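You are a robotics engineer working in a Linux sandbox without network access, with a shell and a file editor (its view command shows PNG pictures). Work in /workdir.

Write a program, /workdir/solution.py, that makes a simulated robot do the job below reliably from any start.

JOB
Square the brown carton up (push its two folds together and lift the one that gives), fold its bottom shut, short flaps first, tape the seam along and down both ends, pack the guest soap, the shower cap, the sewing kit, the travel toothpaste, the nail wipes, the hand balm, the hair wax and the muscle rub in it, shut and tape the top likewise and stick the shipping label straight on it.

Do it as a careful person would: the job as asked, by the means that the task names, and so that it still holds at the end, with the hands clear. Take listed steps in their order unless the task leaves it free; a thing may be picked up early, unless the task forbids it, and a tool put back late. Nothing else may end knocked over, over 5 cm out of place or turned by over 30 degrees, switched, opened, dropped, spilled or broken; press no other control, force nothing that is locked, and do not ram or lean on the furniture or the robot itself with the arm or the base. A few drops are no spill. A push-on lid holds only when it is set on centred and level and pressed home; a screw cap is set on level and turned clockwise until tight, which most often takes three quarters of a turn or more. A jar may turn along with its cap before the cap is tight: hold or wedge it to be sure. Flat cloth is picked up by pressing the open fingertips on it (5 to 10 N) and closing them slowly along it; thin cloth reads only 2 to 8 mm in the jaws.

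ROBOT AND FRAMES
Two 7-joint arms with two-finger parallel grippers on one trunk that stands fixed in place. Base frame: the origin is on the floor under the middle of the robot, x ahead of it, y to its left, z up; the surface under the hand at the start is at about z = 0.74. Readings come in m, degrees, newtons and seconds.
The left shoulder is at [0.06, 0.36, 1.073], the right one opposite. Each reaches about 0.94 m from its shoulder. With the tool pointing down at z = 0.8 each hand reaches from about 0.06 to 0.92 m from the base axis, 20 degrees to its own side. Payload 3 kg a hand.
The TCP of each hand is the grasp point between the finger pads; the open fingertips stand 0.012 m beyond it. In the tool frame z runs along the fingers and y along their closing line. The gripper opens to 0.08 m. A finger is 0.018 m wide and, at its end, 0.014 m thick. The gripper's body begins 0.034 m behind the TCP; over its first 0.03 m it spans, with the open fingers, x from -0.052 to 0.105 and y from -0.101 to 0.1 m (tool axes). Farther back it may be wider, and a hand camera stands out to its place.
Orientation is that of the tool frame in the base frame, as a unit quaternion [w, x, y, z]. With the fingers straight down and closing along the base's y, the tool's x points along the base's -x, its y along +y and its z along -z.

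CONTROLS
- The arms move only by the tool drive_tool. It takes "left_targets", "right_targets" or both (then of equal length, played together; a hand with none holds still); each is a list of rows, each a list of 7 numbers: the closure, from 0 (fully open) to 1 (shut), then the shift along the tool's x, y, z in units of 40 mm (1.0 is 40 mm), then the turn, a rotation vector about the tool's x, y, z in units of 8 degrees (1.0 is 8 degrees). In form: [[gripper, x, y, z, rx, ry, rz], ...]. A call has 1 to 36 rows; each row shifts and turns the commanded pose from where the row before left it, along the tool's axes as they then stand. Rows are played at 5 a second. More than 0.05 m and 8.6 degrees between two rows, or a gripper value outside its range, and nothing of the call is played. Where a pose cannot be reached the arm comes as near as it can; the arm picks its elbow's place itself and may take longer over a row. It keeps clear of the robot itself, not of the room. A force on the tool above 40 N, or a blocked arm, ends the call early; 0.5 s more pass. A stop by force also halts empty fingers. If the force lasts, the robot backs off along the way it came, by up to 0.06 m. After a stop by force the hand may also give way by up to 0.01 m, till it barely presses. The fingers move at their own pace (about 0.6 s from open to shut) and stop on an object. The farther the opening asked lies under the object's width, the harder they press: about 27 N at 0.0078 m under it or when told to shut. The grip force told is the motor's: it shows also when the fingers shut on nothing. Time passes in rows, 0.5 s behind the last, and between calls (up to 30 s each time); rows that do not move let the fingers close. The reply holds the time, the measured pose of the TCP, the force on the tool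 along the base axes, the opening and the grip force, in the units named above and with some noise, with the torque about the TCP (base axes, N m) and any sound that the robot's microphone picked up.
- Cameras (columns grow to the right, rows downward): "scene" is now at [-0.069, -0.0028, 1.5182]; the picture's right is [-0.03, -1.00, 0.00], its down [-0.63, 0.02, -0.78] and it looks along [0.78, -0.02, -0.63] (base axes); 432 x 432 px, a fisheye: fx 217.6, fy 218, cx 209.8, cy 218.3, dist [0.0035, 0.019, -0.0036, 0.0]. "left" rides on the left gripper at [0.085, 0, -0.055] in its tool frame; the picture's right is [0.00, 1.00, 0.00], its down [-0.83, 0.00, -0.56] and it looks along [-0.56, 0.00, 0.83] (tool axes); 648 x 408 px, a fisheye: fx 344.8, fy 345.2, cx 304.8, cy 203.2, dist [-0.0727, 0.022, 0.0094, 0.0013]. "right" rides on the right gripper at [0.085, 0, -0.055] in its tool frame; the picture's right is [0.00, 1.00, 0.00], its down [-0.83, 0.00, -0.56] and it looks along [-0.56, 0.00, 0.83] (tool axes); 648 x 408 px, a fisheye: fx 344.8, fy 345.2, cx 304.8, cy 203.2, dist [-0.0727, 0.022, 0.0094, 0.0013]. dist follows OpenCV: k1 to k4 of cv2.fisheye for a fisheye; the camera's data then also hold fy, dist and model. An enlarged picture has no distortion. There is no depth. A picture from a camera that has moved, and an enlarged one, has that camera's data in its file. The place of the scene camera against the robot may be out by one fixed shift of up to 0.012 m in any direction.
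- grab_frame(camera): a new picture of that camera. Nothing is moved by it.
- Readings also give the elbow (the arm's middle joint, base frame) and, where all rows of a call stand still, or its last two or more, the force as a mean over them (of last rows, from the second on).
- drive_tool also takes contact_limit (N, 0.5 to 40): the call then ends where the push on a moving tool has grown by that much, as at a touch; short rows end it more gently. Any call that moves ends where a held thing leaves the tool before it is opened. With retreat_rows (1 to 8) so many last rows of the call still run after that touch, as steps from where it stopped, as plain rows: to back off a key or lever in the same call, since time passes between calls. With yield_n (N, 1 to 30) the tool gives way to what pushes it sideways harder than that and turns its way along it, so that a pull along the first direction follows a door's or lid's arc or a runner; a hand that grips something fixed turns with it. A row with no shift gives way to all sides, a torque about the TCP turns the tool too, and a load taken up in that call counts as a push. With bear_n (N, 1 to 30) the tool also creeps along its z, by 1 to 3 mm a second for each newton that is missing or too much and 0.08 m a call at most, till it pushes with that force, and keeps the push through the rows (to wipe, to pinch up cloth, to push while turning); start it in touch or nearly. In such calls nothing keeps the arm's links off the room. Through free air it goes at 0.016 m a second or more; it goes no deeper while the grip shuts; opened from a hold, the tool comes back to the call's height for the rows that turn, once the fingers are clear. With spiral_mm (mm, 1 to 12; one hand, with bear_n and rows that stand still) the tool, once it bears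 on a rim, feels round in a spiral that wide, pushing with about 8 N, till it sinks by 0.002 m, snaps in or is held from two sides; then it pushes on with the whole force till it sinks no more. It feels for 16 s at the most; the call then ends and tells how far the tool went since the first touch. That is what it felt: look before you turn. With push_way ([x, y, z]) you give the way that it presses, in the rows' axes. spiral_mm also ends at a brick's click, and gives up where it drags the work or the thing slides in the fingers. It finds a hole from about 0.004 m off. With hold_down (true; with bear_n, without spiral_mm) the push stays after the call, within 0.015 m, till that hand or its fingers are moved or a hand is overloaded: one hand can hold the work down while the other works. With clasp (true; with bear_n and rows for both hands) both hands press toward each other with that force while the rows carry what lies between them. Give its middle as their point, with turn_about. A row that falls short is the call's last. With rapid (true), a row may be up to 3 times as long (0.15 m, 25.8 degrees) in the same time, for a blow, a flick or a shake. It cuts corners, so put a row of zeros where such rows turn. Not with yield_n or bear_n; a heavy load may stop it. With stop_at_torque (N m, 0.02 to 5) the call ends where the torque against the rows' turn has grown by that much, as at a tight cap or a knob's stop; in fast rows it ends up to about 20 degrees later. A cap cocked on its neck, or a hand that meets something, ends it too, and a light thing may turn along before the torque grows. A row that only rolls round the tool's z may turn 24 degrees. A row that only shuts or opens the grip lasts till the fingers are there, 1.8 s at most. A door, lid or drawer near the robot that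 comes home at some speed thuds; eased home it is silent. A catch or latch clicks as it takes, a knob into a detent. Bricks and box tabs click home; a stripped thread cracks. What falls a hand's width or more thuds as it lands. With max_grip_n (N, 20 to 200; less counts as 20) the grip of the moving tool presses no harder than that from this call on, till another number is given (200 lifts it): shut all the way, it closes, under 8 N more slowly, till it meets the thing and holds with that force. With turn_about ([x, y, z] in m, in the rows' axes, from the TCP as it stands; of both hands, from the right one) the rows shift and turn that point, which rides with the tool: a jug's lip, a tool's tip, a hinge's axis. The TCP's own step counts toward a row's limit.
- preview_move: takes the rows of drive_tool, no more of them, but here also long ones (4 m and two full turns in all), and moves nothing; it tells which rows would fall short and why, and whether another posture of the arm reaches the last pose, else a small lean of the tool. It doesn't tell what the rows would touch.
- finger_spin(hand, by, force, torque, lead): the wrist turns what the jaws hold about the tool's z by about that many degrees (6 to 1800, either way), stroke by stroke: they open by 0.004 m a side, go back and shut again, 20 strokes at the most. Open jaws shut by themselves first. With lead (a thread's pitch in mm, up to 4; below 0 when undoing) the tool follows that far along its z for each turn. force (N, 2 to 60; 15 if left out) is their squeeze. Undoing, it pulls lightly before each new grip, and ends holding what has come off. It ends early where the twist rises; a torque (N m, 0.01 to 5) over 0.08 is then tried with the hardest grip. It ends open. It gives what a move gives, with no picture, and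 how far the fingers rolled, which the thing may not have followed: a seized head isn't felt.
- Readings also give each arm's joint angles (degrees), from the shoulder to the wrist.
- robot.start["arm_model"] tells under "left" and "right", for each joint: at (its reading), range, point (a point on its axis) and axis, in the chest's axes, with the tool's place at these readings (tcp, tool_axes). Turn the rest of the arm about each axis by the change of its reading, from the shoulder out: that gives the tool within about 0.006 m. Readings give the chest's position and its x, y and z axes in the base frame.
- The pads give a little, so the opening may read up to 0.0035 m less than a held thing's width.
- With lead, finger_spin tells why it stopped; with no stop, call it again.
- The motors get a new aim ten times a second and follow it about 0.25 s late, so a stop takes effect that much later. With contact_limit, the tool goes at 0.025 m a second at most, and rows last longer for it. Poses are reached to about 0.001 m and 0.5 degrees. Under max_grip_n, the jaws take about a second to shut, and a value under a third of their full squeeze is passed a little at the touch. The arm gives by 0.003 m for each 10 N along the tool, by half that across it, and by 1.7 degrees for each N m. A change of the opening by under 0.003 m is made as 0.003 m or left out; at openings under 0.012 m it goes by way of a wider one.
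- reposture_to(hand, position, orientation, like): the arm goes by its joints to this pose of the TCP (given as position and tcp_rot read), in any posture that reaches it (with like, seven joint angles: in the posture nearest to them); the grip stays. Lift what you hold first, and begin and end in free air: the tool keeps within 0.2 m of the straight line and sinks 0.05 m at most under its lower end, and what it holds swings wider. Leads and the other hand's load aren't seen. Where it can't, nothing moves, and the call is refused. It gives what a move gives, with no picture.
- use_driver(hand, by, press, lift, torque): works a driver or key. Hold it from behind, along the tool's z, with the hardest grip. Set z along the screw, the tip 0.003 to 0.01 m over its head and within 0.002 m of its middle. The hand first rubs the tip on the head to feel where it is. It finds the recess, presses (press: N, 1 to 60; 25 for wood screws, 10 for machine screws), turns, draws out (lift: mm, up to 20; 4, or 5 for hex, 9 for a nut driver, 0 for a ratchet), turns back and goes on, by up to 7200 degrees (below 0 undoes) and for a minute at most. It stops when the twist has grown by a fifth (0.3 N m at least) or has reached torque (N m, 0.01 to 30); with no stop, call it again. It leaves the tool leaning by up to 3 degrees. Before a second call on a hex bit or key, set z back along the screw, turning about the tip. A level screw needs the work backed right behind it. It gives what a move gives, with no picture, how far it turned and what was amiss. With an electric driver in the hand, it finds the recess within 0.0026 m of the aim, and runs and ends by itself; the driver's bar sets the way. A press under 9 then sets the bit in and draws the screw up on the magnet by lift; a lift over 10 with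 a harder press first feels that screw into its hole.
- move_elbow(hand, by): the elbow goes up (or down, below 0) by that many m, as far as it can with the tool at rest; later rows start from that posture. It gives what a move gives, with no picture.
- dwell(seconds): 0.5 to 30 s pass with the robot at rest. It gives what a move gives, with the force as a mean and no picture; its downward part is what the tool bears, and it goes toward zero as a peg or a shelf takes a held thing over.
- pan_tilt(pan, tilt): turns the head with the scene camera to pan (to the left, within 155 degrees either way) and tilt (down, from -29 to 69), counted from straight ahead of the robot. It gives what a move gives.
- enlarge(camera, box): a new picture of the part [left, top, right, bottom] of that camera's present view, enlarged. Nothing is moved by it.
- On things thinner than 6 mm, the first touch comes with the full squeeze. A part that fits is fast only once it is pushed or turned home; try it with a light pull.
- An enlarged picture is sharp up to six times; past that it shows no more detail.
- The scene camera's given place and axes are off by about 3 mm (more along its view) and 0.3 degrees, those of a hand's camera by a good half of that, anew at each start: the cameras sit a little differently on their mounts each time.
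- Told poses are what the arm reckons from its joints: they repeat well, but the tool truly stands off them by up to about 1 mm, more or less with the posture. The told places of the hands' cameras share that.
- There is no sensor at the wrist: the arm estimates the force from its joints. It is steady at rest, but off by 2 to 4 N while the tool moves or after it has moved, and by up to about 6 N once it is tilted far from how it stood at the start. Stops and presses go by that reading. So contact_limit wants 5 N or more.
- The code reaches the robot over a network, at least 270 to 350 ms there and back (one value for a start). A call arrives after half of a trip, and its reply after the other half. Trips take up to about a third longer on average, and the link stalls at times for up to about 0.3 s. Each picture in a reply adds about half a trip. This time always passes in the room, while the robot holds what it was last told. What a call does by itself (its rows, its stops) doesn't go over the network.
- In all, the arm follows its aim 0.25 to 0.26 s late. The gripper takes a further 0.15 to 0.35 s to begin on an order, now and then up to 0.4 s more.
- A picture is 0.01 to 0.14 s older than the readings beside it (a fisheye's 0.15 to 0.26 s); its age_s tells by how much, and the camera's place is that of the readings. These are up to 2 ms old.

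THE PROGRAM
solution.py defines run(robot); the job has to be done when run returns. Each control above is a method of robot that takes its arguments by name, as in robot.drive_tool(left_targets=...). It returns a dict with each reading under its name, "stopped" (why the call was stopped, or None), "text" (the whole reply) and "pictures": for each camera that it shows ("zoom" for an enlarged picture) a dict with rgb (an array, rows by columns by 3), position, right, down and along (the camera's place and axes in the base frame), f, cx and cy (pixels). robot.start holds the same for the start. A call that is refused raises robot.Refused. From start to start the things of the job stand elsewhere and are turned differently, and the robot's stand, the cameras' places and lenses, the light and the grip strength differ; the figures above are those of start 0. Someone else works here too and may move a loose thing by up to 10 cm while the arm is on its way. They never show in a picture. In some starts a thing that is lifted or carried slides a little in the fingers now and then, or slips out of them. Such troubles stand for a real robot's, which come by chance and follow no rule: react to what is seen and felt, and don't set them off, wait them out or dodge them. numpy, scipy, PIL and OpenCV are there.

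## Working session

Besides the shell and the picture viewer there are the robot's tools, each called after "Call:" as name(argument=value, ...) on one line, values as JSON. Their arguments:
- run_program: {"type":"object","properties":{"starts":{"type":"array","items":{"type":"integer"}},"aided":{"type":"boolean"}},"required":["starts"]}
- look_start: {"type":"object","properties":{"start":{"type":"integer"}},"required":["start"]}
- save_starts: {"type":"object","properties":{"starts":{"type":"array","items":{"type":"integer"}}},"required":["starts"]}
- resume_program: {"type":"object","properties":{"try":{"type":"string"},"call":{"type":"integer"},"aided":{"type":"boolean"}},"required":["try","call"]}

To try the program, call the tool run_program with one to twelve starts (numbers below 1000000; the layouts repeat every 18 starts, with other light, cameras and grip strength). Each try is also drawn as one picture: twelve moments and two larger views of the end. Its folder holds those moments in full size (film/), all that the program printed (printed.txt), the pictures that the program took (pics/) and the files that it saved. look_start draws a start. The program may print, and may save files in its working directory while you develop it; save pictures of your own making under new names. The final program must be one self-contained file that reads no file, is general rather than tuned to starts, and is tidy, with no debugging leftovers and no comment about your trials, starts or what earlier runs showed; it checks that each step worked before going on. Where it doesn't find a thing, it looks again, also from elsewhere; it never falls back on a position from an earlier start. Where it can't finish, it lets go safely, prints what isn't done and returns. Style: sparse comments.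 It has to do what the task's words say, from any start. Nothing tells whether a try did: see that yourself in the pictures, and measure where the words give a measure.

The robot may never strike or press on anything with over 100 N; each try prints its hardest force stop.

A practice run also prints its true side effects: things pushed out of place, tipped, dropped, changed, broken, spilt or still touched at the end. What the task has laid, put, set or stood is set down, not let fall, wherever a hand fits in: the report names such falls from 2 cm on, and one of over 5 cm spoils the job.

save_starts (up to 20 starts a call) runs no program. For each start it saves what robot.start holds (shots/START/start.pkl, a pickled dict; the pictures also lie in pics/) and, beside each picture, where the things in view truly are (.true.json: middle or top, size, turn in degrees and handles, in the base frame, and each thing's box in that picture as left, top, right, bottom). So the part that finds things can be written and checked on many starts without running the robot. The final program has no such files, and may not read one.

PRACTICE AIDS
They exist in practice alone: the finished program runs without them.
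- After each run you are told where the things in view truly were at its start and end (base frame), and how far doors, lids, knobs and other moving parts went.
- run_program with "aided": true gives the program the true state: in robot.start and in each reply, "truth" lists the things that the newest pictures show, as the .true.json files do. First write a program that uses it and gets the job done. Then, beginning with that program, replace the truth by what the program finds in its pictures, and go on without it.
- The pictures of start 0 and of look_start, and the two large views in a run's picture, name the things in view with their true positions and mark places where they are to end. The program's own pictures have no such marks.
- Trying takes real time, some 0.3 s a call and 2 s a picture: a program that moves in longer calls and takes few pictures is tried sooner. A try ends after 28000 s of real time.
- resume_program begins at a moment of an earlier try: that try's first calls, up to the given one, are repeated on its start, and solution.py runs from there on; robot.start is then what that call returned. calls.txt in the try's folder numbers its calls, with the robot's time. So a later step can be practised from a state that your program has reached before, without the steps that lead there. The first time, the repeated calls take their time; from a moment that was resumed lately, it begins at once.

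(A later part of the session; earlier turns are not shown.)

View /tmp/a.png

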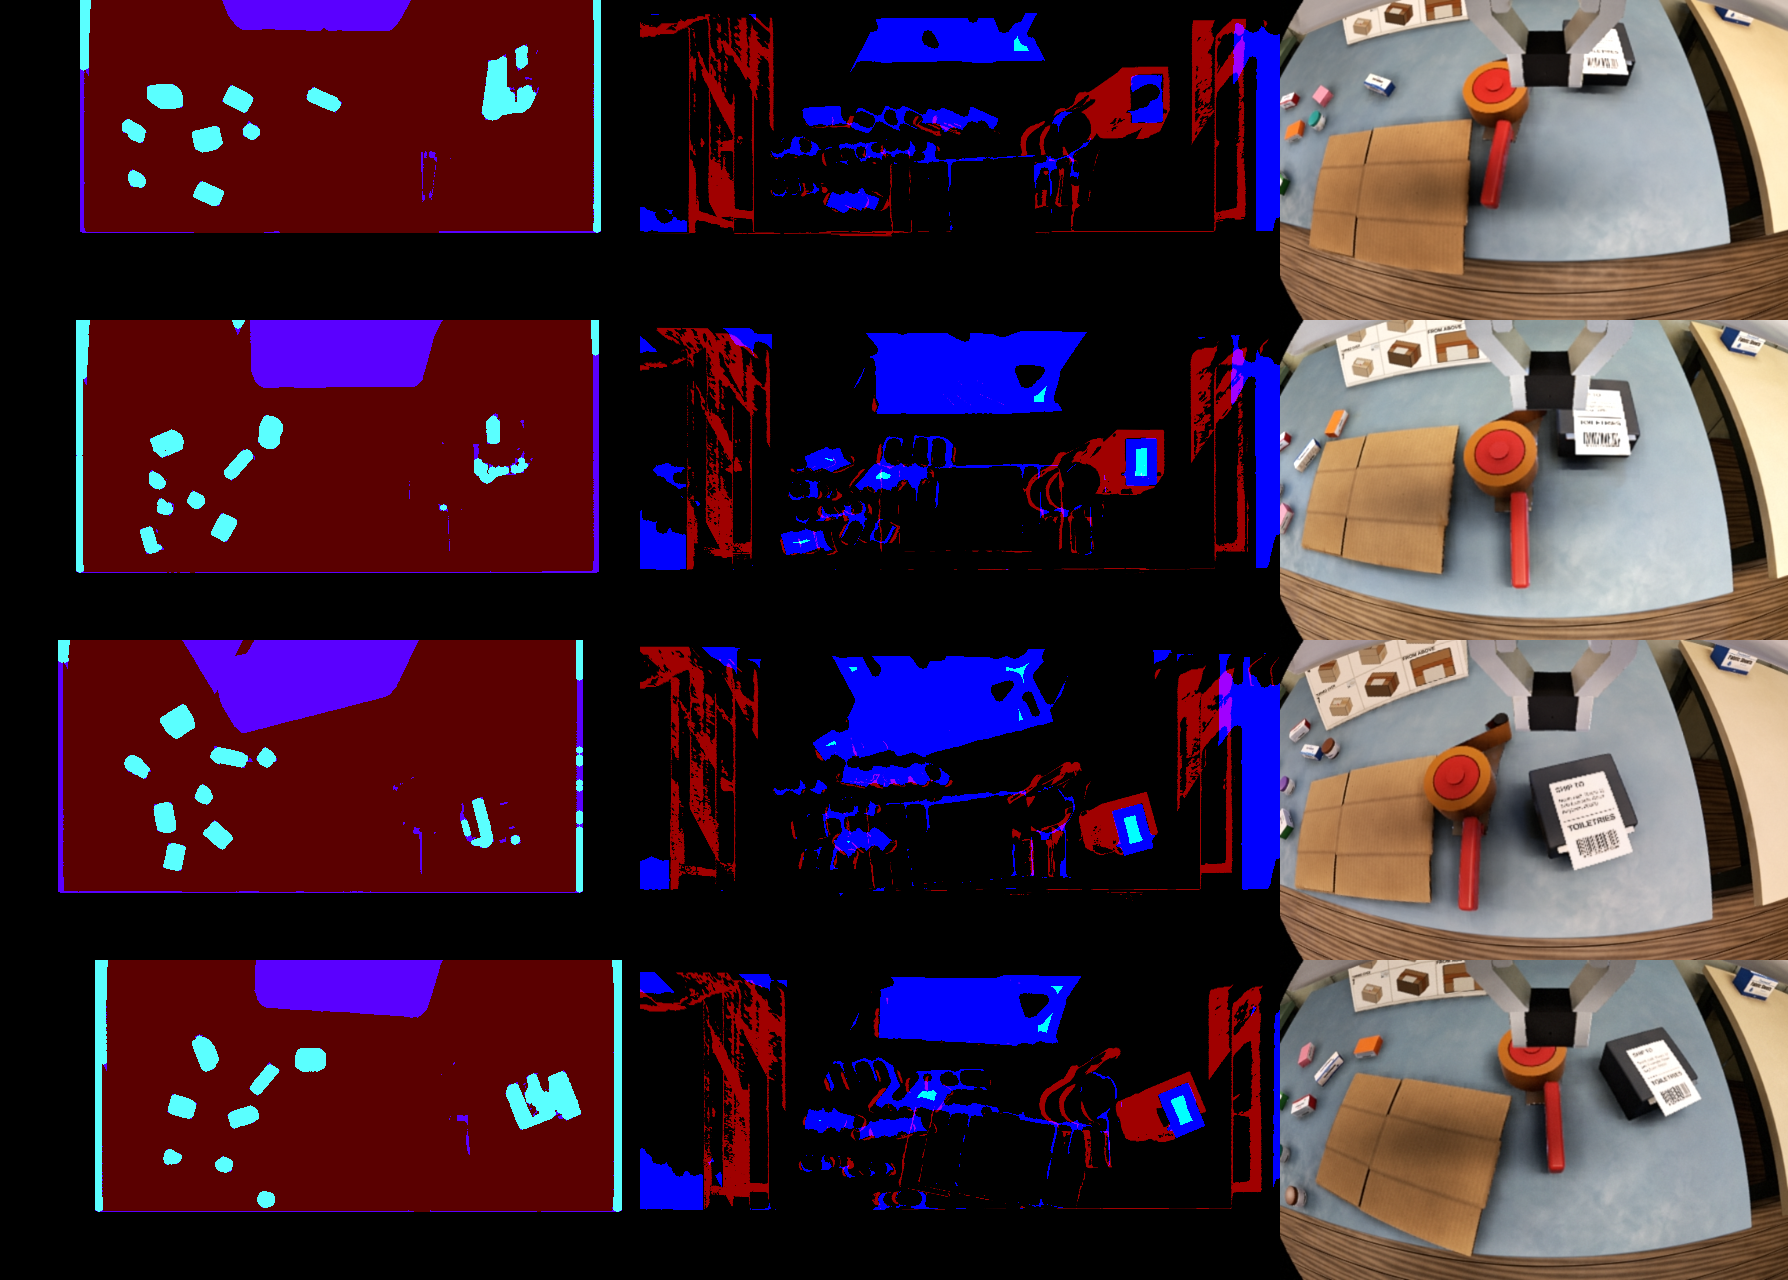

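```bash
cd /workdir; ls; ls src dev; wc -l src/* dev/e17.py dev/e19.py dev/e24.py dev/core.py dev/dbg.py
```

```text
__pycache__
dev
pics
runs
shots
solution.py
src
start0
dev:
base.py
core.py
dbg.py
e1.py
e10.py
e11.py
e12.py
e13.py
e14.py
e14base.py
e15.py
e16.py
e16base.py
e17.py
e18.py
e18base.py
e19.py
e2.py
e20.py
e21.py
e22.py
e23.py
e23base.py
e24.py
e3.py
e4.py
e5.py
e6.py
e7.py
e8.py
e9.py
handview.py
kin.py
l.sh
layouts.py
log.sh
mk.sh
mont.py
ortho.py
rec.py
s1.py
s2.py
see.py
show.py
t1.py
t2.py
t3.py
t4.py
t5.py
t6.py
t7.py
v.sh

src:
a_base.py
b_shapes.py
c_see.py
d_find.py
  113 src/a_base.py
   47 src/b_shapes.py
  160 src/c_see.py
   94 src/d_find.py
  193 dev/e17.py
  242 dev/e19.py
  268 dev/e24.py
  152 dev/core.py
   67 dev/dbg.py
 1336 total
```

```bash
cd /workdir; cat src/a_base.py src/b_shapes.py src/c_see.py
```

```text
"""Squares a flat carton up, tapes its bottom, packs it, tapes its top and labels it."""
from dataclasses import dataclass

import cv2
import numpy as np
from scipy.spatial.transform import Rotation

SIDE = {'left': 1, 'right': -1}
TABLE = 0.74
TIP, HALF_FINGER = 0.012, 0.009

LONG, WIDE, CARD, FLAP = 0.22, 0.15, 0.0035, 0.075
LONG_CREASE, SHORT_CREASE = 0.051, 0.047  # above the carton's middle
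TOP, END, FLANK = 0.0528, LONG / 2 + CARD, WIDE / 2 + CARD
TALL = LONG_CREASE + FLAP
LABEL_HEIGHT, LABEL_LONG, LABEL_WIDE = 0.075, 0.114, 0.076

# name: size, hue, least strength of colour, range of lightness
GOODS = {
    'guest soap': ((.062, .042, .026), 89, .4, (-3, 1)),
    'shower cap': ((.060, .040, .024), -58, .3, (0, 1)),
    'sewing kit': ((.064, .042, .022), 6, .85, (-.45, 1)),
    'travel toothpaste': ((.084, .028, .026), -168, .5, (-3, 1)),
    'nail wipes': ((.070, .030, .030), -38, .6, (-3, 0)),
    'hand balm': ((.040, .040, .036), -107, .4, (-3, 1)),
    'hair wax': ((.040, .040, .036), -7, .45, (-3, -.25)),
    'muscle rub': ((.040, .040, .036), 143, .45, (-3, 1)),
}
CARD_HUE, TAPE_HUE, GUN_HUE = 5, 11, -35


class Trouble(Exception):
    pass


# ---------------------------------------------------------------- geometry

def shift(x, y=None, z=None):
    T = np.eye(4)
    T[:3, 3] = x if y is None else (x, y, z)
    return T


def turn(axis, degrees):
    T = np.eye(4)
    i, j = {'x': (1, 2), 'y': (2, 0), 'z': (0, 1)}[axis]
    T[i, i] = T[j, j] = cos(degrees)
    T[j, i], T[i, j] = sin(degrees), -sin(degrees)
    return T


def sin(degrees):
    return np.sin(np.radians(degrees))


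def cos(degrees):
    return np.cos(np.radians(degrees))


def wrap(degrees, period=360):
    return (degrees + period / 2) % period - period / 2


def flat(x, y, yaw, z=TABLE):
    return shift(x, y, z) @ turn('z', yaw)


def yaw_of(T):
    return np.degrees(np.arctan2(T[1, 0], T[0, 0]))


def apply(T, points):
    return np.asarray(points, float) @ T[:3, :3].T + T[:3, 3]


def inverse(T):
    return np.linalg.inv(T)


def rotvec(T):
    return Rotation.from_matrix(T[:3, :3]).as_rotvec()


def apart(A, B):
    D = inverse(A) @ B
    return np.linalg.norm(D[:3, 3]), np.degrees(np.linalg.norm(rotvec(D)))


def blend(A, B, share):
    T = shift(A[:3, 3] + (B[:3, 3] - A[:3, 3]) * share)
    T[:3, :3] = A[:3, :3] @ Rotation.from_rotvec(rotvec(inverse(A) @ B) * share).as_matrix()
    return T


def raised(T, by):
    return shift(0, 0, by) @ T


def tool(point, heading=0., lean=0., roll=0.):
    """Fingers down, then leant so that they point along `heading`. Unless rolled, the camera is behind them."""
    return shift(point) @ turn('z', heading) @ turn('y', 180 - lean) @ turn('z', roll)


def block(xs, ys, zs):
    return np.array([[x, y, z] for x in xs for y in ys for z in zs], float)


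def drum(x, y, radius, zs):
    return np.array([[x + radius * cos(a), y + radius * sin(a), z] for a in range(0, 360, 20) for z in zs])


def placed(T, parts):
    return [apply(T, part) for part in parts]


# ---------------------------------------------------------------- shapes, each a list of convex parts

GUN_RED = [block((-.153, -.023), (-.027, -.008), (.016, .044)), drum(.034, .009, .037, [.053])]
GUN = GUN_RED + [drum(.034, .009, .054, (0, .058)), block((-.03, .154), (-.063, -.01), (0, .055))]
LABEL = [block((-LABEL_LONG / 2, LABEL_LONG / 2), (-LABEL_WIDE / 2, LABEL_WIDE / 2), [LABEL_HEIGHT])]
FEEDER = LABEL + [block((-.03, .08), (-.058, .058), (0, LABEL_HEIGHT))]


def tube_shape(angle):
    """The carton on its side, from flat (0) to square (90), about the middle of the wall that it lies on."""
    low = [(y, z) for y in (LONG / 2 + .001, -LONG / 2 - .001) for z in (.001, .009)]
    high = [(y - WIDE * cos(angle), z + WIDE * sin(angle)) for y, z in low]
    return [np.array([[x, y, z] for x in (-TALL, TALL) for y, z in low + high])]


def carton_shape(height, flaps):
    """The upright carton about its middle; the flaps (near, far, left, right) count inward from upright."""
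    parts = [block((-END, END), (-FLANK, FLANK), (-height, LONG_CREASE))]
    for heading, angle in zip((180, 0, 90, -90), flaps):
        out, half, crease = (LONG / 2, WIDE / 2, SHORT_CREASE) if heading % 180 == 0 else (WIDE / 2, LONG / 2, LONG_CREASE)
        hinge = turn('z', heading) @ shift(out + CARD / 2, 0, crease) @ turn('y', -angle)
        parts.append(apply(hinge, block((-CARD / 2, CARD / 2), (-half, half), (0, FLAP))))
    return parts


def hand_points(opening):
    across = np.linspace(-.101, .101, 15)
    fingers = [[x, side * (opening / 2 + y), z] for side in (-1, 1) for x in (-.009, 0, .009)
               for y, z in ((0, TIP), (.007, TIP), (.014, TIP), (.014, -.004), (.02, -.018), (.025, -.03))]
    return np.vstack([fingers, block((-.02, 0, .02), across, [-.034]), block((-.03, .03), across, (-.06, -.1)),
                      block([-.052], (-.016, 0, .016), (-.04, -.06, -.082)),
                      block((.073, .09, .107), (-.014, 0, .014), (-.045, -.08)), drum(0, 0, .046, (-.11, -.15, -.2))])


@dataclass(eq=False)
class Good:
    name: str
    size: tuple
    round: bool
    pose: np.ndarray

    def shape(self, pose=None):
        a, b, height = self.size
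        part = drum(0, 0, a / 2, (0, height)) if self.round else block((-a / 2, a / 2), (-b / 2, b / 2), (0, height))
        return [apply(self.pose if pose is None else pose, part)]


# ---------------------------------------------------------------- pictures

def fill(image, corners, value=1):
    cv2.fillConvexPoly(image, cv2.convexHull(np.int32(corners * 8)), value, shift=3)


def disc(width):
    return cv2.getStructuringElement(cv2.MORPH_ELLIPSE, (width, width))


class View:
    """A hand camera's picture, freed of its distortion, its colours measured against the bare table's."""
    FOCAL, WIDTH, HEIGHT = 320., 900, 520

    def __init__(self, picture, pose, opening):
        self.position = np.array(picture['position'])
        self.axes = np.array([picture['right'], picture['down'], picture['along']])
        x, y = np.meshgrid((np.arange(self.WIDTH) - self.WIDTH / 2) / self.FOCAL,
                           (np.arange(self.HEIGHT) - self.HEIGHT / 2) / self.FOCAL)
        radius = np.hypot(x, y) + 1e-9
        angle = np.arctan(radius)
        scale = angle * np.polyval([*picture['dist'][::-1], 1], angle ** 2) / radius
        u = np.float32(picture['cx'] + picture['f'] * x * scale)
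        v = np.float32(picture['cy'] + picture['fy'] * y * scale)
        rows, columns = picture['rgb'].shape[:2]
        own = [np.array([[x, side * (opening / 2 + y), z] for x in (-.01, .01) for y, z in
                         ((-.002, .013), (.015, .013), (-.002, -.01), (.029, -.034), (.006, -.034))])
               for side in (-1, 1)] + [block((0, .022), (-.1, .1), [-.034])]
        self.seen = (u > 0) & (v > 0) & (u < columns - 1) & (v < rows - 1) & ~self.mask(placed(pose, own))
        self.weight = np.float32(self.seen * np.cos(angle) ** 3)
        self.measure_colours(cv2.remap(picture['rgb'], u, v, cv2.INTER_LINEAR))

    def measure_colours(self, rgb):
        g = np.log(cv2.GaussianBlur(np.float32(rgb), (0, 0), .7) + 12)
        tones = np.dstack([g[..., 0] - g[..., 2], 1.5 * g[..., 1] - .75 * (g[..., 0] + g[..., 2]), g.mean(2)])
        blue = self.seen & (tones[..., 0] < -.08) & (abs(tones[..., 1]) < .18) & (tones[..., 2] > 3.9)
        table = np.median(tones[blue], 0) if blue.any() else np.float32([-.2, 0, 4.8])

        def smooth(layer):
            small = cv2.resize(layer, None, fx=1 / 6, fy=1 / 6, interpolation=cv2.INTER_AREA)
            return cv2.resize(cv2.GaussianBlur(small, (0, 0), 4), (self.WIDTH, self.HEIGHT))

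        off = tones - table
        for tolerance in (.14, .08):
            bare = self.seen & (np.hypot(off[..., 0], off[..., 1]) < tolerance) & (abs(off[..., 2] + .2) < .6)
            bare = cv2.erode(np.float32(bare), disc(5))
            off = tones - (smooth(tones * bare[..., None]) + .002 * table) / (smooth(bare)[..., None] + .002)
        warm, green, self.light = off.transpose(2, 0, 1)
        odd = np.hypot(warm, green) + np.interp(self.light, (-2, -.8, -.7, 0, 1), (1, -.1, -.1, 0, .3))
        self.thing = cv2.morphologyEx(np.float32(np.clip(odd / .06 - 2, -1, 1)), cv2.MORPH_CLOSE, disc(3))
        self.hue = np.degrees(np.arctan2(green, warm - .22))
        self.strength = np.hypot(green, warm - .22)

    def coloured(self, hue, strength, light=(-3, 1), tolerance=16):
        lit = (self.light > light[0]) & (self.light < light[1])
        return (abs(wrap(self.hue - hue)) < tolerance) & (self.strength > strength) & lit

    def white(self):
        pale = np.uint8((self.thing > 0) & (self.strength < .3) & (self.light > -.05))
        return cv2.morphologyEx(pale, cv2.MORPH_CLOSE, disc(15)) > 0

    def project(self, points):
        d = (points - self.position) @ self.axes.T
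        return d[..., :2] / np.maximum(d[..., 2:], .01) * self.FOCAL + (self.WIDTH / 2, self.HEIGHT / 2)

    def mask(self, parts, margin=0):
        out = np.zeros((self.HEIGHT, self.WIDTH), np.uint8)
        for part in parts:
            fill(out, self.project(part))
        return cv2.dilate(out, disc(2 * margin + 1)) > 0

    def sample(self, layer, points):
        uv = np.float32(self.project(points))
        return cv2.remap(np.float32(layer * self.seen), uv[..., 0], uv[..., 1], cv2.INTER_LINEAR)


class Evidence:
    """For each pixel of some views, from -1 to 1, whether it shows the thing that is looked for."""

    def __init__(self, views, layer):
        self.views = views
        self.layers = [np.float32(layer(view) * view.weight) for view in views]

    def covered(self, parts):
        total = 0.
        for view, layer in zip(self.views, self.layers):
            outlines = [view.project(part) for part in parts]
            corners = np.vstack(outlines)
            low, high = (np.int32(np.clip(c, 0, (view.WIDTH, view.HEIGHT))) for c in (corners.min(0), corners.max(0) + 2))
            if (high > low).all():
                mask = np.zeros((high - low)[::-1], np.uint8)
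                for outline in outlines:
                    fill(mask, outline - low)
                total += cv2.mean(layer[low[1]:high[1], low[0]:high[0]], mask)[0] * cv2.countNonZero(mask)
        return total

    def agreement(self, parts):
        masks = [view.mask(parts) for view in self.views]
        area = sum(view.weight[mask].sum() for view, mask in zip(self.views, masks))
        return sum(layer[mask].sum() for layer, mask in zip(self.layers, masks)) / (area + 20)

    def fit(self, shape, starts, steps, halvings=5):
        """The numbers, from the best of the starts on, for which the shape covers the most evidence."""
        best = np.array(max(starts, key=lambda p: self.covered(shape(*p))), float)
        score = self.covered(shape(*best))
        for level in range(halvings + 1):
            for _ in range(15):
                before = best
                for step in np.diag(steps) / 2 ** level:
                    for trial in (best + step, best - step):
                        if (value := self.covered(shape(*trial))) > score:
                            best, score = trial, value
                            break
                if best is before:
                    break
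                while (value := self.covered(shape(*(trial := 2 * best - before)))) > score:
                    before, best, score = best, trial, value
        return best

    def locate(self, parts, x, y, yaws, step=.008):
        """Where a rigid thing stands on the table, and how well the pictures bear that out."""
        pose = flat(*self.fit(lambda *p: placed(flat(*p), parts), [(x, y, yaw) for yaw in yaws], (step, step, 6)))
        return pose, self.agreement(placed(pose, parts))


class Plan:
    """A grid over the table, seen from above."""
    CELL, CORNER, SIZE = .0025, np.array([.35, -.9]), (320, 640)
    POINTS = np.dstack([*(np.indices(SIZE) * CELL + CORNER[:, None, None]), np.full(SIZE, TABLE)])

    @classmethod
    def of(cls, views, layer, height=0.):
        return np.array([view.sample(layer(view), cls.POINTS + (0, 0, height)) for view in views])

    @classmethod
    def peak(cls, grid, width):
        smooth = cv2.GaussianBlur(np.float32(grid), (0, 0), width / cls.CELL / 3)
        return (*cls.POINTS[np.unravel_index(smooth.argmax(), cls.SIZE)][:2], smooth.max())

    @classmethod
    def heights(cls, parts):
        grid = np.zeros(cls.SIZE, np.float32)
        for part in sorted(parts, key=lambda p: p[:, 2].max()):
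            fill(grid, (part[:, 1::-1] - cls.CORNER[::-1]) / cls.CELL, float(part[:, 2].max() - TABLE))
        return grid

    @classmethod
    def at(cls, grid, points):
        index = np.clip(np.rint((points[..., :2] - cls.CORNER) / cls.CELL), 0, np.array(cls.SIZE) - 1).astype(int)
        return grid[index[..., 0], index[..., 1]]

    @classmethod
    def depth(cls, region):
        return cv2.distanceTransform(np.uint8(region), cv2.DIST_L2, 5) * cls.CELL

    @classmethod
    def grown(cls, grid, by):
        return cv2.dilate(np.float32(grid), disc(2 * round(by / cls.CELL) + 1))
```

```bash
cd /workdir; cat src/d_find.py dev/core.py dev/dbg.py dev/mk.sh
```

```text
# ---------------------------------------------------------------- finding things

def find_table(views):
    bare = cv2.erode(np.uint8((Plan.of(views, lambda v: v.thing) < -.5).any(0)), disc(5))
    _, labels, stats, _ = cv2.connectedComponentsWithStats(bare)
    if len(stats) < 2:
        raise Trouble('the table is not in view')
    large = np.flatnonzero(stats[1:, cv2.CC_STAT_AREA] > .15 * stats[1:, cv2.CC_STAT_AREA].max()) + 1
    table = np.zeros(Plan.SIZE, np.uint8)
    fill(table, cv2.boxPoints(cv2.minAreaRect(cv2.findNonZero(np.uint8(np.isin(labels, large))))))
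    return cv2.dilate(table, disc(5)) > 0


def over(view, region):
    """The pixels whose rays meet the table's plane within a region of the plan."""
    x, y = np.meshgrid(np.arange(view.WIDTH) - view.WIDTH / 2, np.arange(view.HEIGHT) - view.HEIGHT / 2)
    rays = np.dstack([x, y, np.full(x.shape, view.FOCAL)]) @ view.axes
    reach = (TABLE - view.position[2]) / np.minimum(rays[..., 2:], -1e-3)
    return Plan.at(region, view.position + rays * reach) > 0


def card_evidence(views, table, others):
    def layer(view):
        card = view.coloured(CARD_HUE, .3)
        return np.where(card, over(view, table) & ~view.mask(others), np.minimum(view.thing, -.2))
    return Evidence(views, layer)


def find_gun(views, table):
    def red(view):
        return view.coloured(GUN_HUE, .6)
    x, y, _ = Plan.peak(Plan.of(views, red, .053).sum(0) * table, .07)
    starts = [(*apply(flat(x, y, yaw), (-.034, -.009, 0))[:2], yaw) for yaw in range(-180, 180, 10)]
    evidence = Evidence(views, lambda v: 2. * red(v) - 1)
    pose = flat(*evidence.fit(lambda *p: placed(flat(*p), GUN_RED), starts, (.004, .004, 3)))
    return pose if evidence.agreement(placed(pose, GUN_RED)) > .5 else None


def narrow(region, width):
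    """The parts of a region of the plan that are nowhere as wide as that."""
    wide = cv2.morphologyEx(np.uint8(region), cv2.MORPH_OPEN, disc(round(width / Plan.CELL)))
    return region & (Plan.grown(wide, .005) == 0)


def find_label(views, table):
    white = cv2.morphologyEx(Plan.of(views, View.white, LABEL_HEIGHT).max(0), cv2.MORPH_CLOSE, disc(9)) > .5
    dark = Plan.of(views, lambda v: (v.light < -.45) & (v.strength < .3), LABEL_HEIGHT).max(0)
    inner = Plan.depth(narrow(white, .095) & table) > .025
    x, y, _ = Plan.peak(inner * cv2.GaussianBlur(dark, (0, 0), 15), .06)
    pose, fit = Evidence(views, lambda v: 2. * v.white() - 1).locate(LABEL, x, y, range(-75, 90, 15))
    return flat(*pose[:2, 3], wrap(yaw_of(pose), 180)) if fit > .6 else None


def find_tube(views, table, others):
    """The pose of the carton that lies on its side, and the angle between its walls."""
    evidence = card_evidence(views, table, others)
    x, y, _ = Plan.peak(Plan.of(views, lambda v: v.coloured(CARD_HUE, .3)).sum(0) * table, .25)
    starts = [(x, y + WIDE / 2 * cos(angle), yaw, angle) for yaw in range(-30, 31, 10) for angle in (1, 30, 55, 80)]

    def shape(x, y, yaw, angle):
        return placed(flat(x, y, yaw), tube_shape(max(angle, 0)))
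    *pose, angle = best = evidence.fit(shape, starts, (.02, .02, 6, 8), 6)
    return (flat(*pose), max(angle, 0)) if evidence.agreement(shape(*best)) > .45 else None


def good_evidence(views, table, others):
    return Evidence(views, lambda v: np.where(over(v, table) & ~v.mask(others), v.thing, np.minimum(v.thing, 0)))


def find_goods(views, table, others, names):
    """Each good by its colour among the small things on the table, then its place by its outline."""
    free = {view: ~view.mask(others, 4) for view in views}
    solid = Plan.of(views, lambda v: v.thing * free[v], .018)
    small = narrow((solid.min(0) > -.3) & (solid.max(0) > .3) & table, .08)
    small = cv2.morphologyEx(np.uint8(small), cv2.MORPH_OPEN, disc(7))
    looks = Plan.of(views, free.get, .018).sum(0) + .5
    goods = []
    for name in names:
        size, *colour = GOODS[name]
        tinted = Plan.of(views, lambda v: v.coloured(*colour, 8) & free[v], size[2] - .006).sum(0) / looks
        x, y, amount = Plan.peak(tinted * small, .05)
        if amount > .015:
            x, y, _ = Plan.peak(small * (np.linalg.norm(Plan.POINTS[..., :2] - (x, y), axis=2) < .04), .05)
            goods.append(Good(name, size, size[0] == size[1], flat(x, y, 0)))
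            goods[-1].amount = amount
    rough = {good: [apply(good.pose, drum(0, 0, .012, (0, .02)))] for good in goods}
    for _ in range(2):
        for good in goods:
            evidence = good_evidence(views, table, others + [p for g in goods if g is not good for p in rough[g]])
            good.pose, good.fit = evidence.locate(good.shape(np.eye(4)), *good.pose[:2, 3], range(0, 180, 15))
            rough[good] = good.shape()
    return goods
import numpy as np
import cv2
from scipy.spatial.transform import Rotation

HANDS = ('left', 'right')
UP = np.array([0., 0., 1.])
DOWN = np.diag([-1., 1., -1., 1.])
TIP = 0.012


def unit(v):
    v = np.asarray(v, float)
    return v / np.linalg.norm(v, axis=-1, keepdims=True)


def shift(x, y=None, z=None):
    T = np.eye(4)
    T[:3, 3] = x if y is None else (x, y, z)
    return T


def turn(axis, degrees):
    if isinstance(axis, str):
        axis = np.eye(3)['xyz'.index(axis)]
    T = np.eye(4)
    T[:3, :3] = Rotation.from_rotvec(unit(axis) * np.radians(degrees)).as_matrix()
    return T


def apply(T, points):
    return np.asarray(points, float) @ T[:3, :3].T + T[:3, 3]


def inverse(T):
    out = np.eye(4)
    out[:3, :3] = T[:3, :3].T
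    out[:3, 3] = -T[:3, :3].T @ T[:3, 3]
    return out


def rotvec(T):
    return Rotation.from_matrix(T[:3, :3]).as_rotvec()


def apart(A, B):
    D = inverse(A) @ B
    return np.linalg.norm(D[:3, 3]), np.degrees(np.linalg.norm(rotvec(D)))


def blend(A, B, s):
    T = np.eye(4)
    T[:3, :3] = A[:3, :3] @ Rotation.from_rotvec(rotvec(inverse(A) @ B) * s).as_matrix()
    T[:3, 3] = A[:3, 3] + (B[:3, 3] - A[:3, 3]) * s
    return T


def tool(point, heading=0., lean=0., roll=0.):
    """Tool pose: fingers down, then leaning so that they point toward `heading`; the camera is on the
    side that faces away from the heading, or wherever `roll` about the fingers puts it."""
    return shift(point) @ turn('z', heading) @ turn('y', -lean) @ DOWN @ turn('z', roll)


def project(pic, points):
    d = np.asarray(points, float) - pic['position']
    x, y, z = d @ pic['right'], d @ pic['down'], d @ pic['along']
    if pic.get('model') == 'fisheye':
        r = np.hypot(x, y) + 1e-12
        t, k = np.arctan2(r, z), pic['dist']
        s = t * (1 + k[0] * t ** 2 + k[1] * t ** 4 + k[2] * t ** 6 + k[3] * t ** 8) / r
    else:
        s = 1 / np.maximum(z, 1e-6)
    return np.stack([pic['cx'] + pic['f'] * x * s, pic['cy'] + pic.get('fy', pic['f']) * y * s], -1)


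def rays(pic, uv):
    uv = np.asarray(uv, float)
    x, y = (uv[..., 0] - pic['cx']) / pic['f'], (uv[..., 1] - pic['cy']) / pic.get('fy', pic['f'])
    z = np.ones_like(x)
    if pic.get('model') == 'fisheye':
        r, k = np.hypot(x, y) + 1e-12, pic['dist']
        t = r.copy()
        for _ in range(6):
            t = t - (t * (1 + k[0] * t ** 2 + k[1] * t ** 4 + k[2] * t ** 6 + k[3] * t ** 8) - r) / (
                1 + 3 * k[0] * t ** 2 + 5 * k[1] * t ** 4 + 7 * k[2] * t ** 6 + 9 * k[3] * t ** 8)
        x, y, z = x / r * np.sin(t), y / r * np.sin(t), np.cos(t)
    return unit(x[..., None] * pic['right'] + y[..., None] * pic['down'] + z[..., None] * pic['along'])


def on_plane(pic, uv, z):
    d = rays(pic, uv)
    return pic['position'] + d * ((z - pic['position'][2]) / d[..., 2])[..., None]


class Arms:
    def __init__(self, robot):
        self.robot = robot
        self.now = robot.start
        self.aim = {h: self.pose(h) for h in HANDS}
        self.opening = {h: self.now[h + '_width'] for h in HANDS}

    def pose(self, hand):
        w, x, y, z = self.now[hand + '_tcp_rot']
        T = shift(self.now[hand + '_position'])
        T[:3, :3] = Rotation.from_quat([x, y, z, w]).as_matrix()
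        return T

    def force(self, hand):
        return np.array(self.now[hand + '_force'])

    def width(self, hand):
        return self.now[hand + '_width']

    def go(self, left=None, right=None, speed=0.2, spin=40., rest=0, open_left=None, open_right=None, **options):
        """Drives the hands through their poses (one, or a list), in step with each other."""
        paths = {h: (p if isinstance(p, list) else [p]) for h, p in zip(HANDS, (left, right)) if p is not None}
        for h, w in zip(HANDS, (open_left, open_right)):
            if w is not None:
                self.opening[h] = w
                paths.setdefault(h, [self.aim[h]])
        legs = max(len(p) for p in paths.values())
        paths = {h: [self.aim[h]] + p + [p[-1]] * (legs - len(p)) for h, p in paths.items()}
        cost = [max(max(d / speed, a / spin) * 5 for d, a in (apart(p[i], p[i + 1]) for p in paths.values())) + 1e-9
                for i in range(legs)]
        marks = np.concatenate([[0], np.cumsum([c if c < 2 else np.ceil(c) for c in cost])])
        steps = np.interp(np.linspace(0, marks[-1], int(np.ceil(marks[-1])) + 1)[1:], marks, np.arange(legs + 1))
        steps = list(steps) + [legs] * rest
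        for first in range(0, len(steps), 36):
            rows = {}
            for h, p in paths.items():
                rows[h + '_targets'] = []
                for s in steps[first:first + 36]:
                    i = min(int(s), legs - 1)
                    T = blend(p[i], p[i + 1], s - i)
                    D = inverse(self.aim[h]) @ T
                    row = [np.clip(1 - self.opening[h] / 0.08, 0, 1), *(D[:3, 3] / 0.04), *(np.degrees(rotvec(D)) / 8)]
                    rows[h + '_targets'].append([round(float(v), 5) for v in row])
                    self.aim[h] = T
            self.now = self.robot.drive_tool(**rows, **options)
            why = self.now['stopped'] or ('reach' if 'out of reach' in self.now['text'] else None)
            if why:
                for h in paths:
                    self.aim[h] = self.pose(h)
                return why

    def look(self, camera):
        return self.robot.grab_frame(camera=camera)['pictures'][camera]

    def zoom(self, camera, pic, point, half):
        height, width = pic['rgb'].shape[:2]
        u, v = project(pic, point)
        u, v = int(np.clip(u, half, width - half)), int(np.clip(v, half, height - half))
        return self.robot.enlarge(camera=camera, box=[u - half, v - half, u + half, v + half])['pictures']['zoom']
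import pickle, time, os, sys, glob, shutil
np.set_printoptions(precision=4, suppress=True, linewidth=200)
REPLAY = None
class Spy:
    """development wrapper: logs every call, keeps the truth, replays an earlier try's replies"""
    def __init__(s, robot):
        s._r = robot; s.start = robot.start; s.Refused = robot.Refused; s.n = 0; s.truth = {}; s.fresh = {}; s.log = open('log.txt', 'w'); s.t0 = time.time(); s.t = 0
        s.old, s.upto = (glob.glob(f'/workdir/runs/{REPLAY[0]:03d}_*')[0], REPLAY[1]) if REPLAY else (None, 0)
        os.makedirs('p', exist_ok=True); s.rec = open('rec.pkl', 'wb'); s.past = []
        if s.old:
            with open(s.old + '/rec.pkl', 'rb') as f:
                s.past = [pickle.load(f) for _ in range(s.upto + 1)]
            s.start = s._full(s.past[0][2])
        s._keep('start', {}, s.start, s.past[0][2] if s.old else None); s._take(s.start)
    def _full(s, o):
        o = dict(o)
        if o.get('pictures'):
            o['pictures'] = {c: dict(p, rgb=cv2.imread(glob.glob(p['rgb'])[0])[..., ::-1].copy()) for c, p in o['pictures'].items()}
        return o
    def _keep(s, name, kw, o, thin=None):
        if thin is None:
            thin = dict(o)
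            if o.get('pictures'):
                thin['pictures'] = {}
                for c, p in o['pictures'].items():
                    cv2.imwrite(f'p/{s.n:03d}_{c}.png', p['rgb'][..., ::-1], [cv2.IMWRITE_PNG_COMPRESSION, 1])
                    thin['pictures'][c] = dict(p, rgb=s._home() + f'/p/{s.n:03d}_{c}.png')
        pickle.dump((name, kw, thin), s.rec); s.rec.flush()
    def _home(s):
        return os.getcwd()
    def _take(s, o):
        t = o.get('truth')
        if t:
            s.fresh = {x['name']: x for x in (t['things'] if isinstance(t, dict) else t)}
            s.truth.update(s.fresh)
    def __getattr__(s, name):
        f = getattr(s._r, name)
        def call(**kw):
            s.n += 1
            if s.n <= s.upto:
                name0, kw0, thin = s.past[s.n]; o = s._full(thin)
                if name0 != name: raise RuntimeError(f'replay mismatch at {s.n}: {name0} vs {name}')
                if repr(kw0) != repr(kw): s.say('REPLAY DIFFERS at', s.n)
                s._keep(name0, kw0, o, thin)
            else:
                o = f(**kw); s._keep(name, kw, o)
            if o.get('pictures'): s._take(o)
            s.t = o.get('t', s.t)
            line = f"#{s.n} t={s.t} {name} " + ' '.join(f"{k}={len(v) if 'targets' in k else v}" for k, v in kw.items())
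            if 'left_position' in o:
                for h in HANDS:
                    w_, x_, y_, z_ = o[h+'_tcp_rot']; Z = Rotation.from_quat([x_, y_, z_, w_]).as_matrix()[:, 2]
                    line += f"\n    {h[0]} p={o[h+'_position']} z={np.round(Z,2).tolist()} F={o[h+'_force']} M={o[h+'_ft_torque']} w={o[h+'_width']} g={o[h+'_gripper_force']} q={o[h+'_joint angles']}"
                known = ('stops so far', 't:', 'left_', 'right_', 'chest', 'head', 'left joints', 'right joints')
                extra = [l for l in o['text'].split('\n') if not l.startswith(known)]
                if extra or o['stopped']: line += f"\n    !! " + ' | '.join(extra)
            s.log.write(line + '\n'); s.log.flush()
            return o
        return call
    def say(s, *a):
        s.log.write('>> ' + ' '.join(str(x) for x in a) + '\n'); s.log.flush()
    def parts(s):
        short = lambda k: k.replace('brown carton ', '').replace(' flap', '').replace('bottom', 'B').replace('top', 'T')
        s.say({short(k): v['now'] for k, v in s.fresh.items() if 'now' in v}, {k[-6:]: (v.get('centre'), v.get('yaw'), v.get('tilt')) for k, v in s.fresh.items() if k in ('brown carton',)})
def snap(a, P=(0.68, -0.03, 0.82), half=60):
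    z = a.zoom('scene', a.robot.start['pictures']['scene'], P, half); a.robot.parts(); return z

#!/bin/bash
# mk.sh file.py [run call]
cd /workdir/dev; cat core.py dbg.py $1 > ../solution.py
if [ -n "$2" ]; then sed -i "s/^REPLAY = None/REPLAY = ($2, $3)/" ../solution.py; fi
python3 -m py_compile ../solution.py
```

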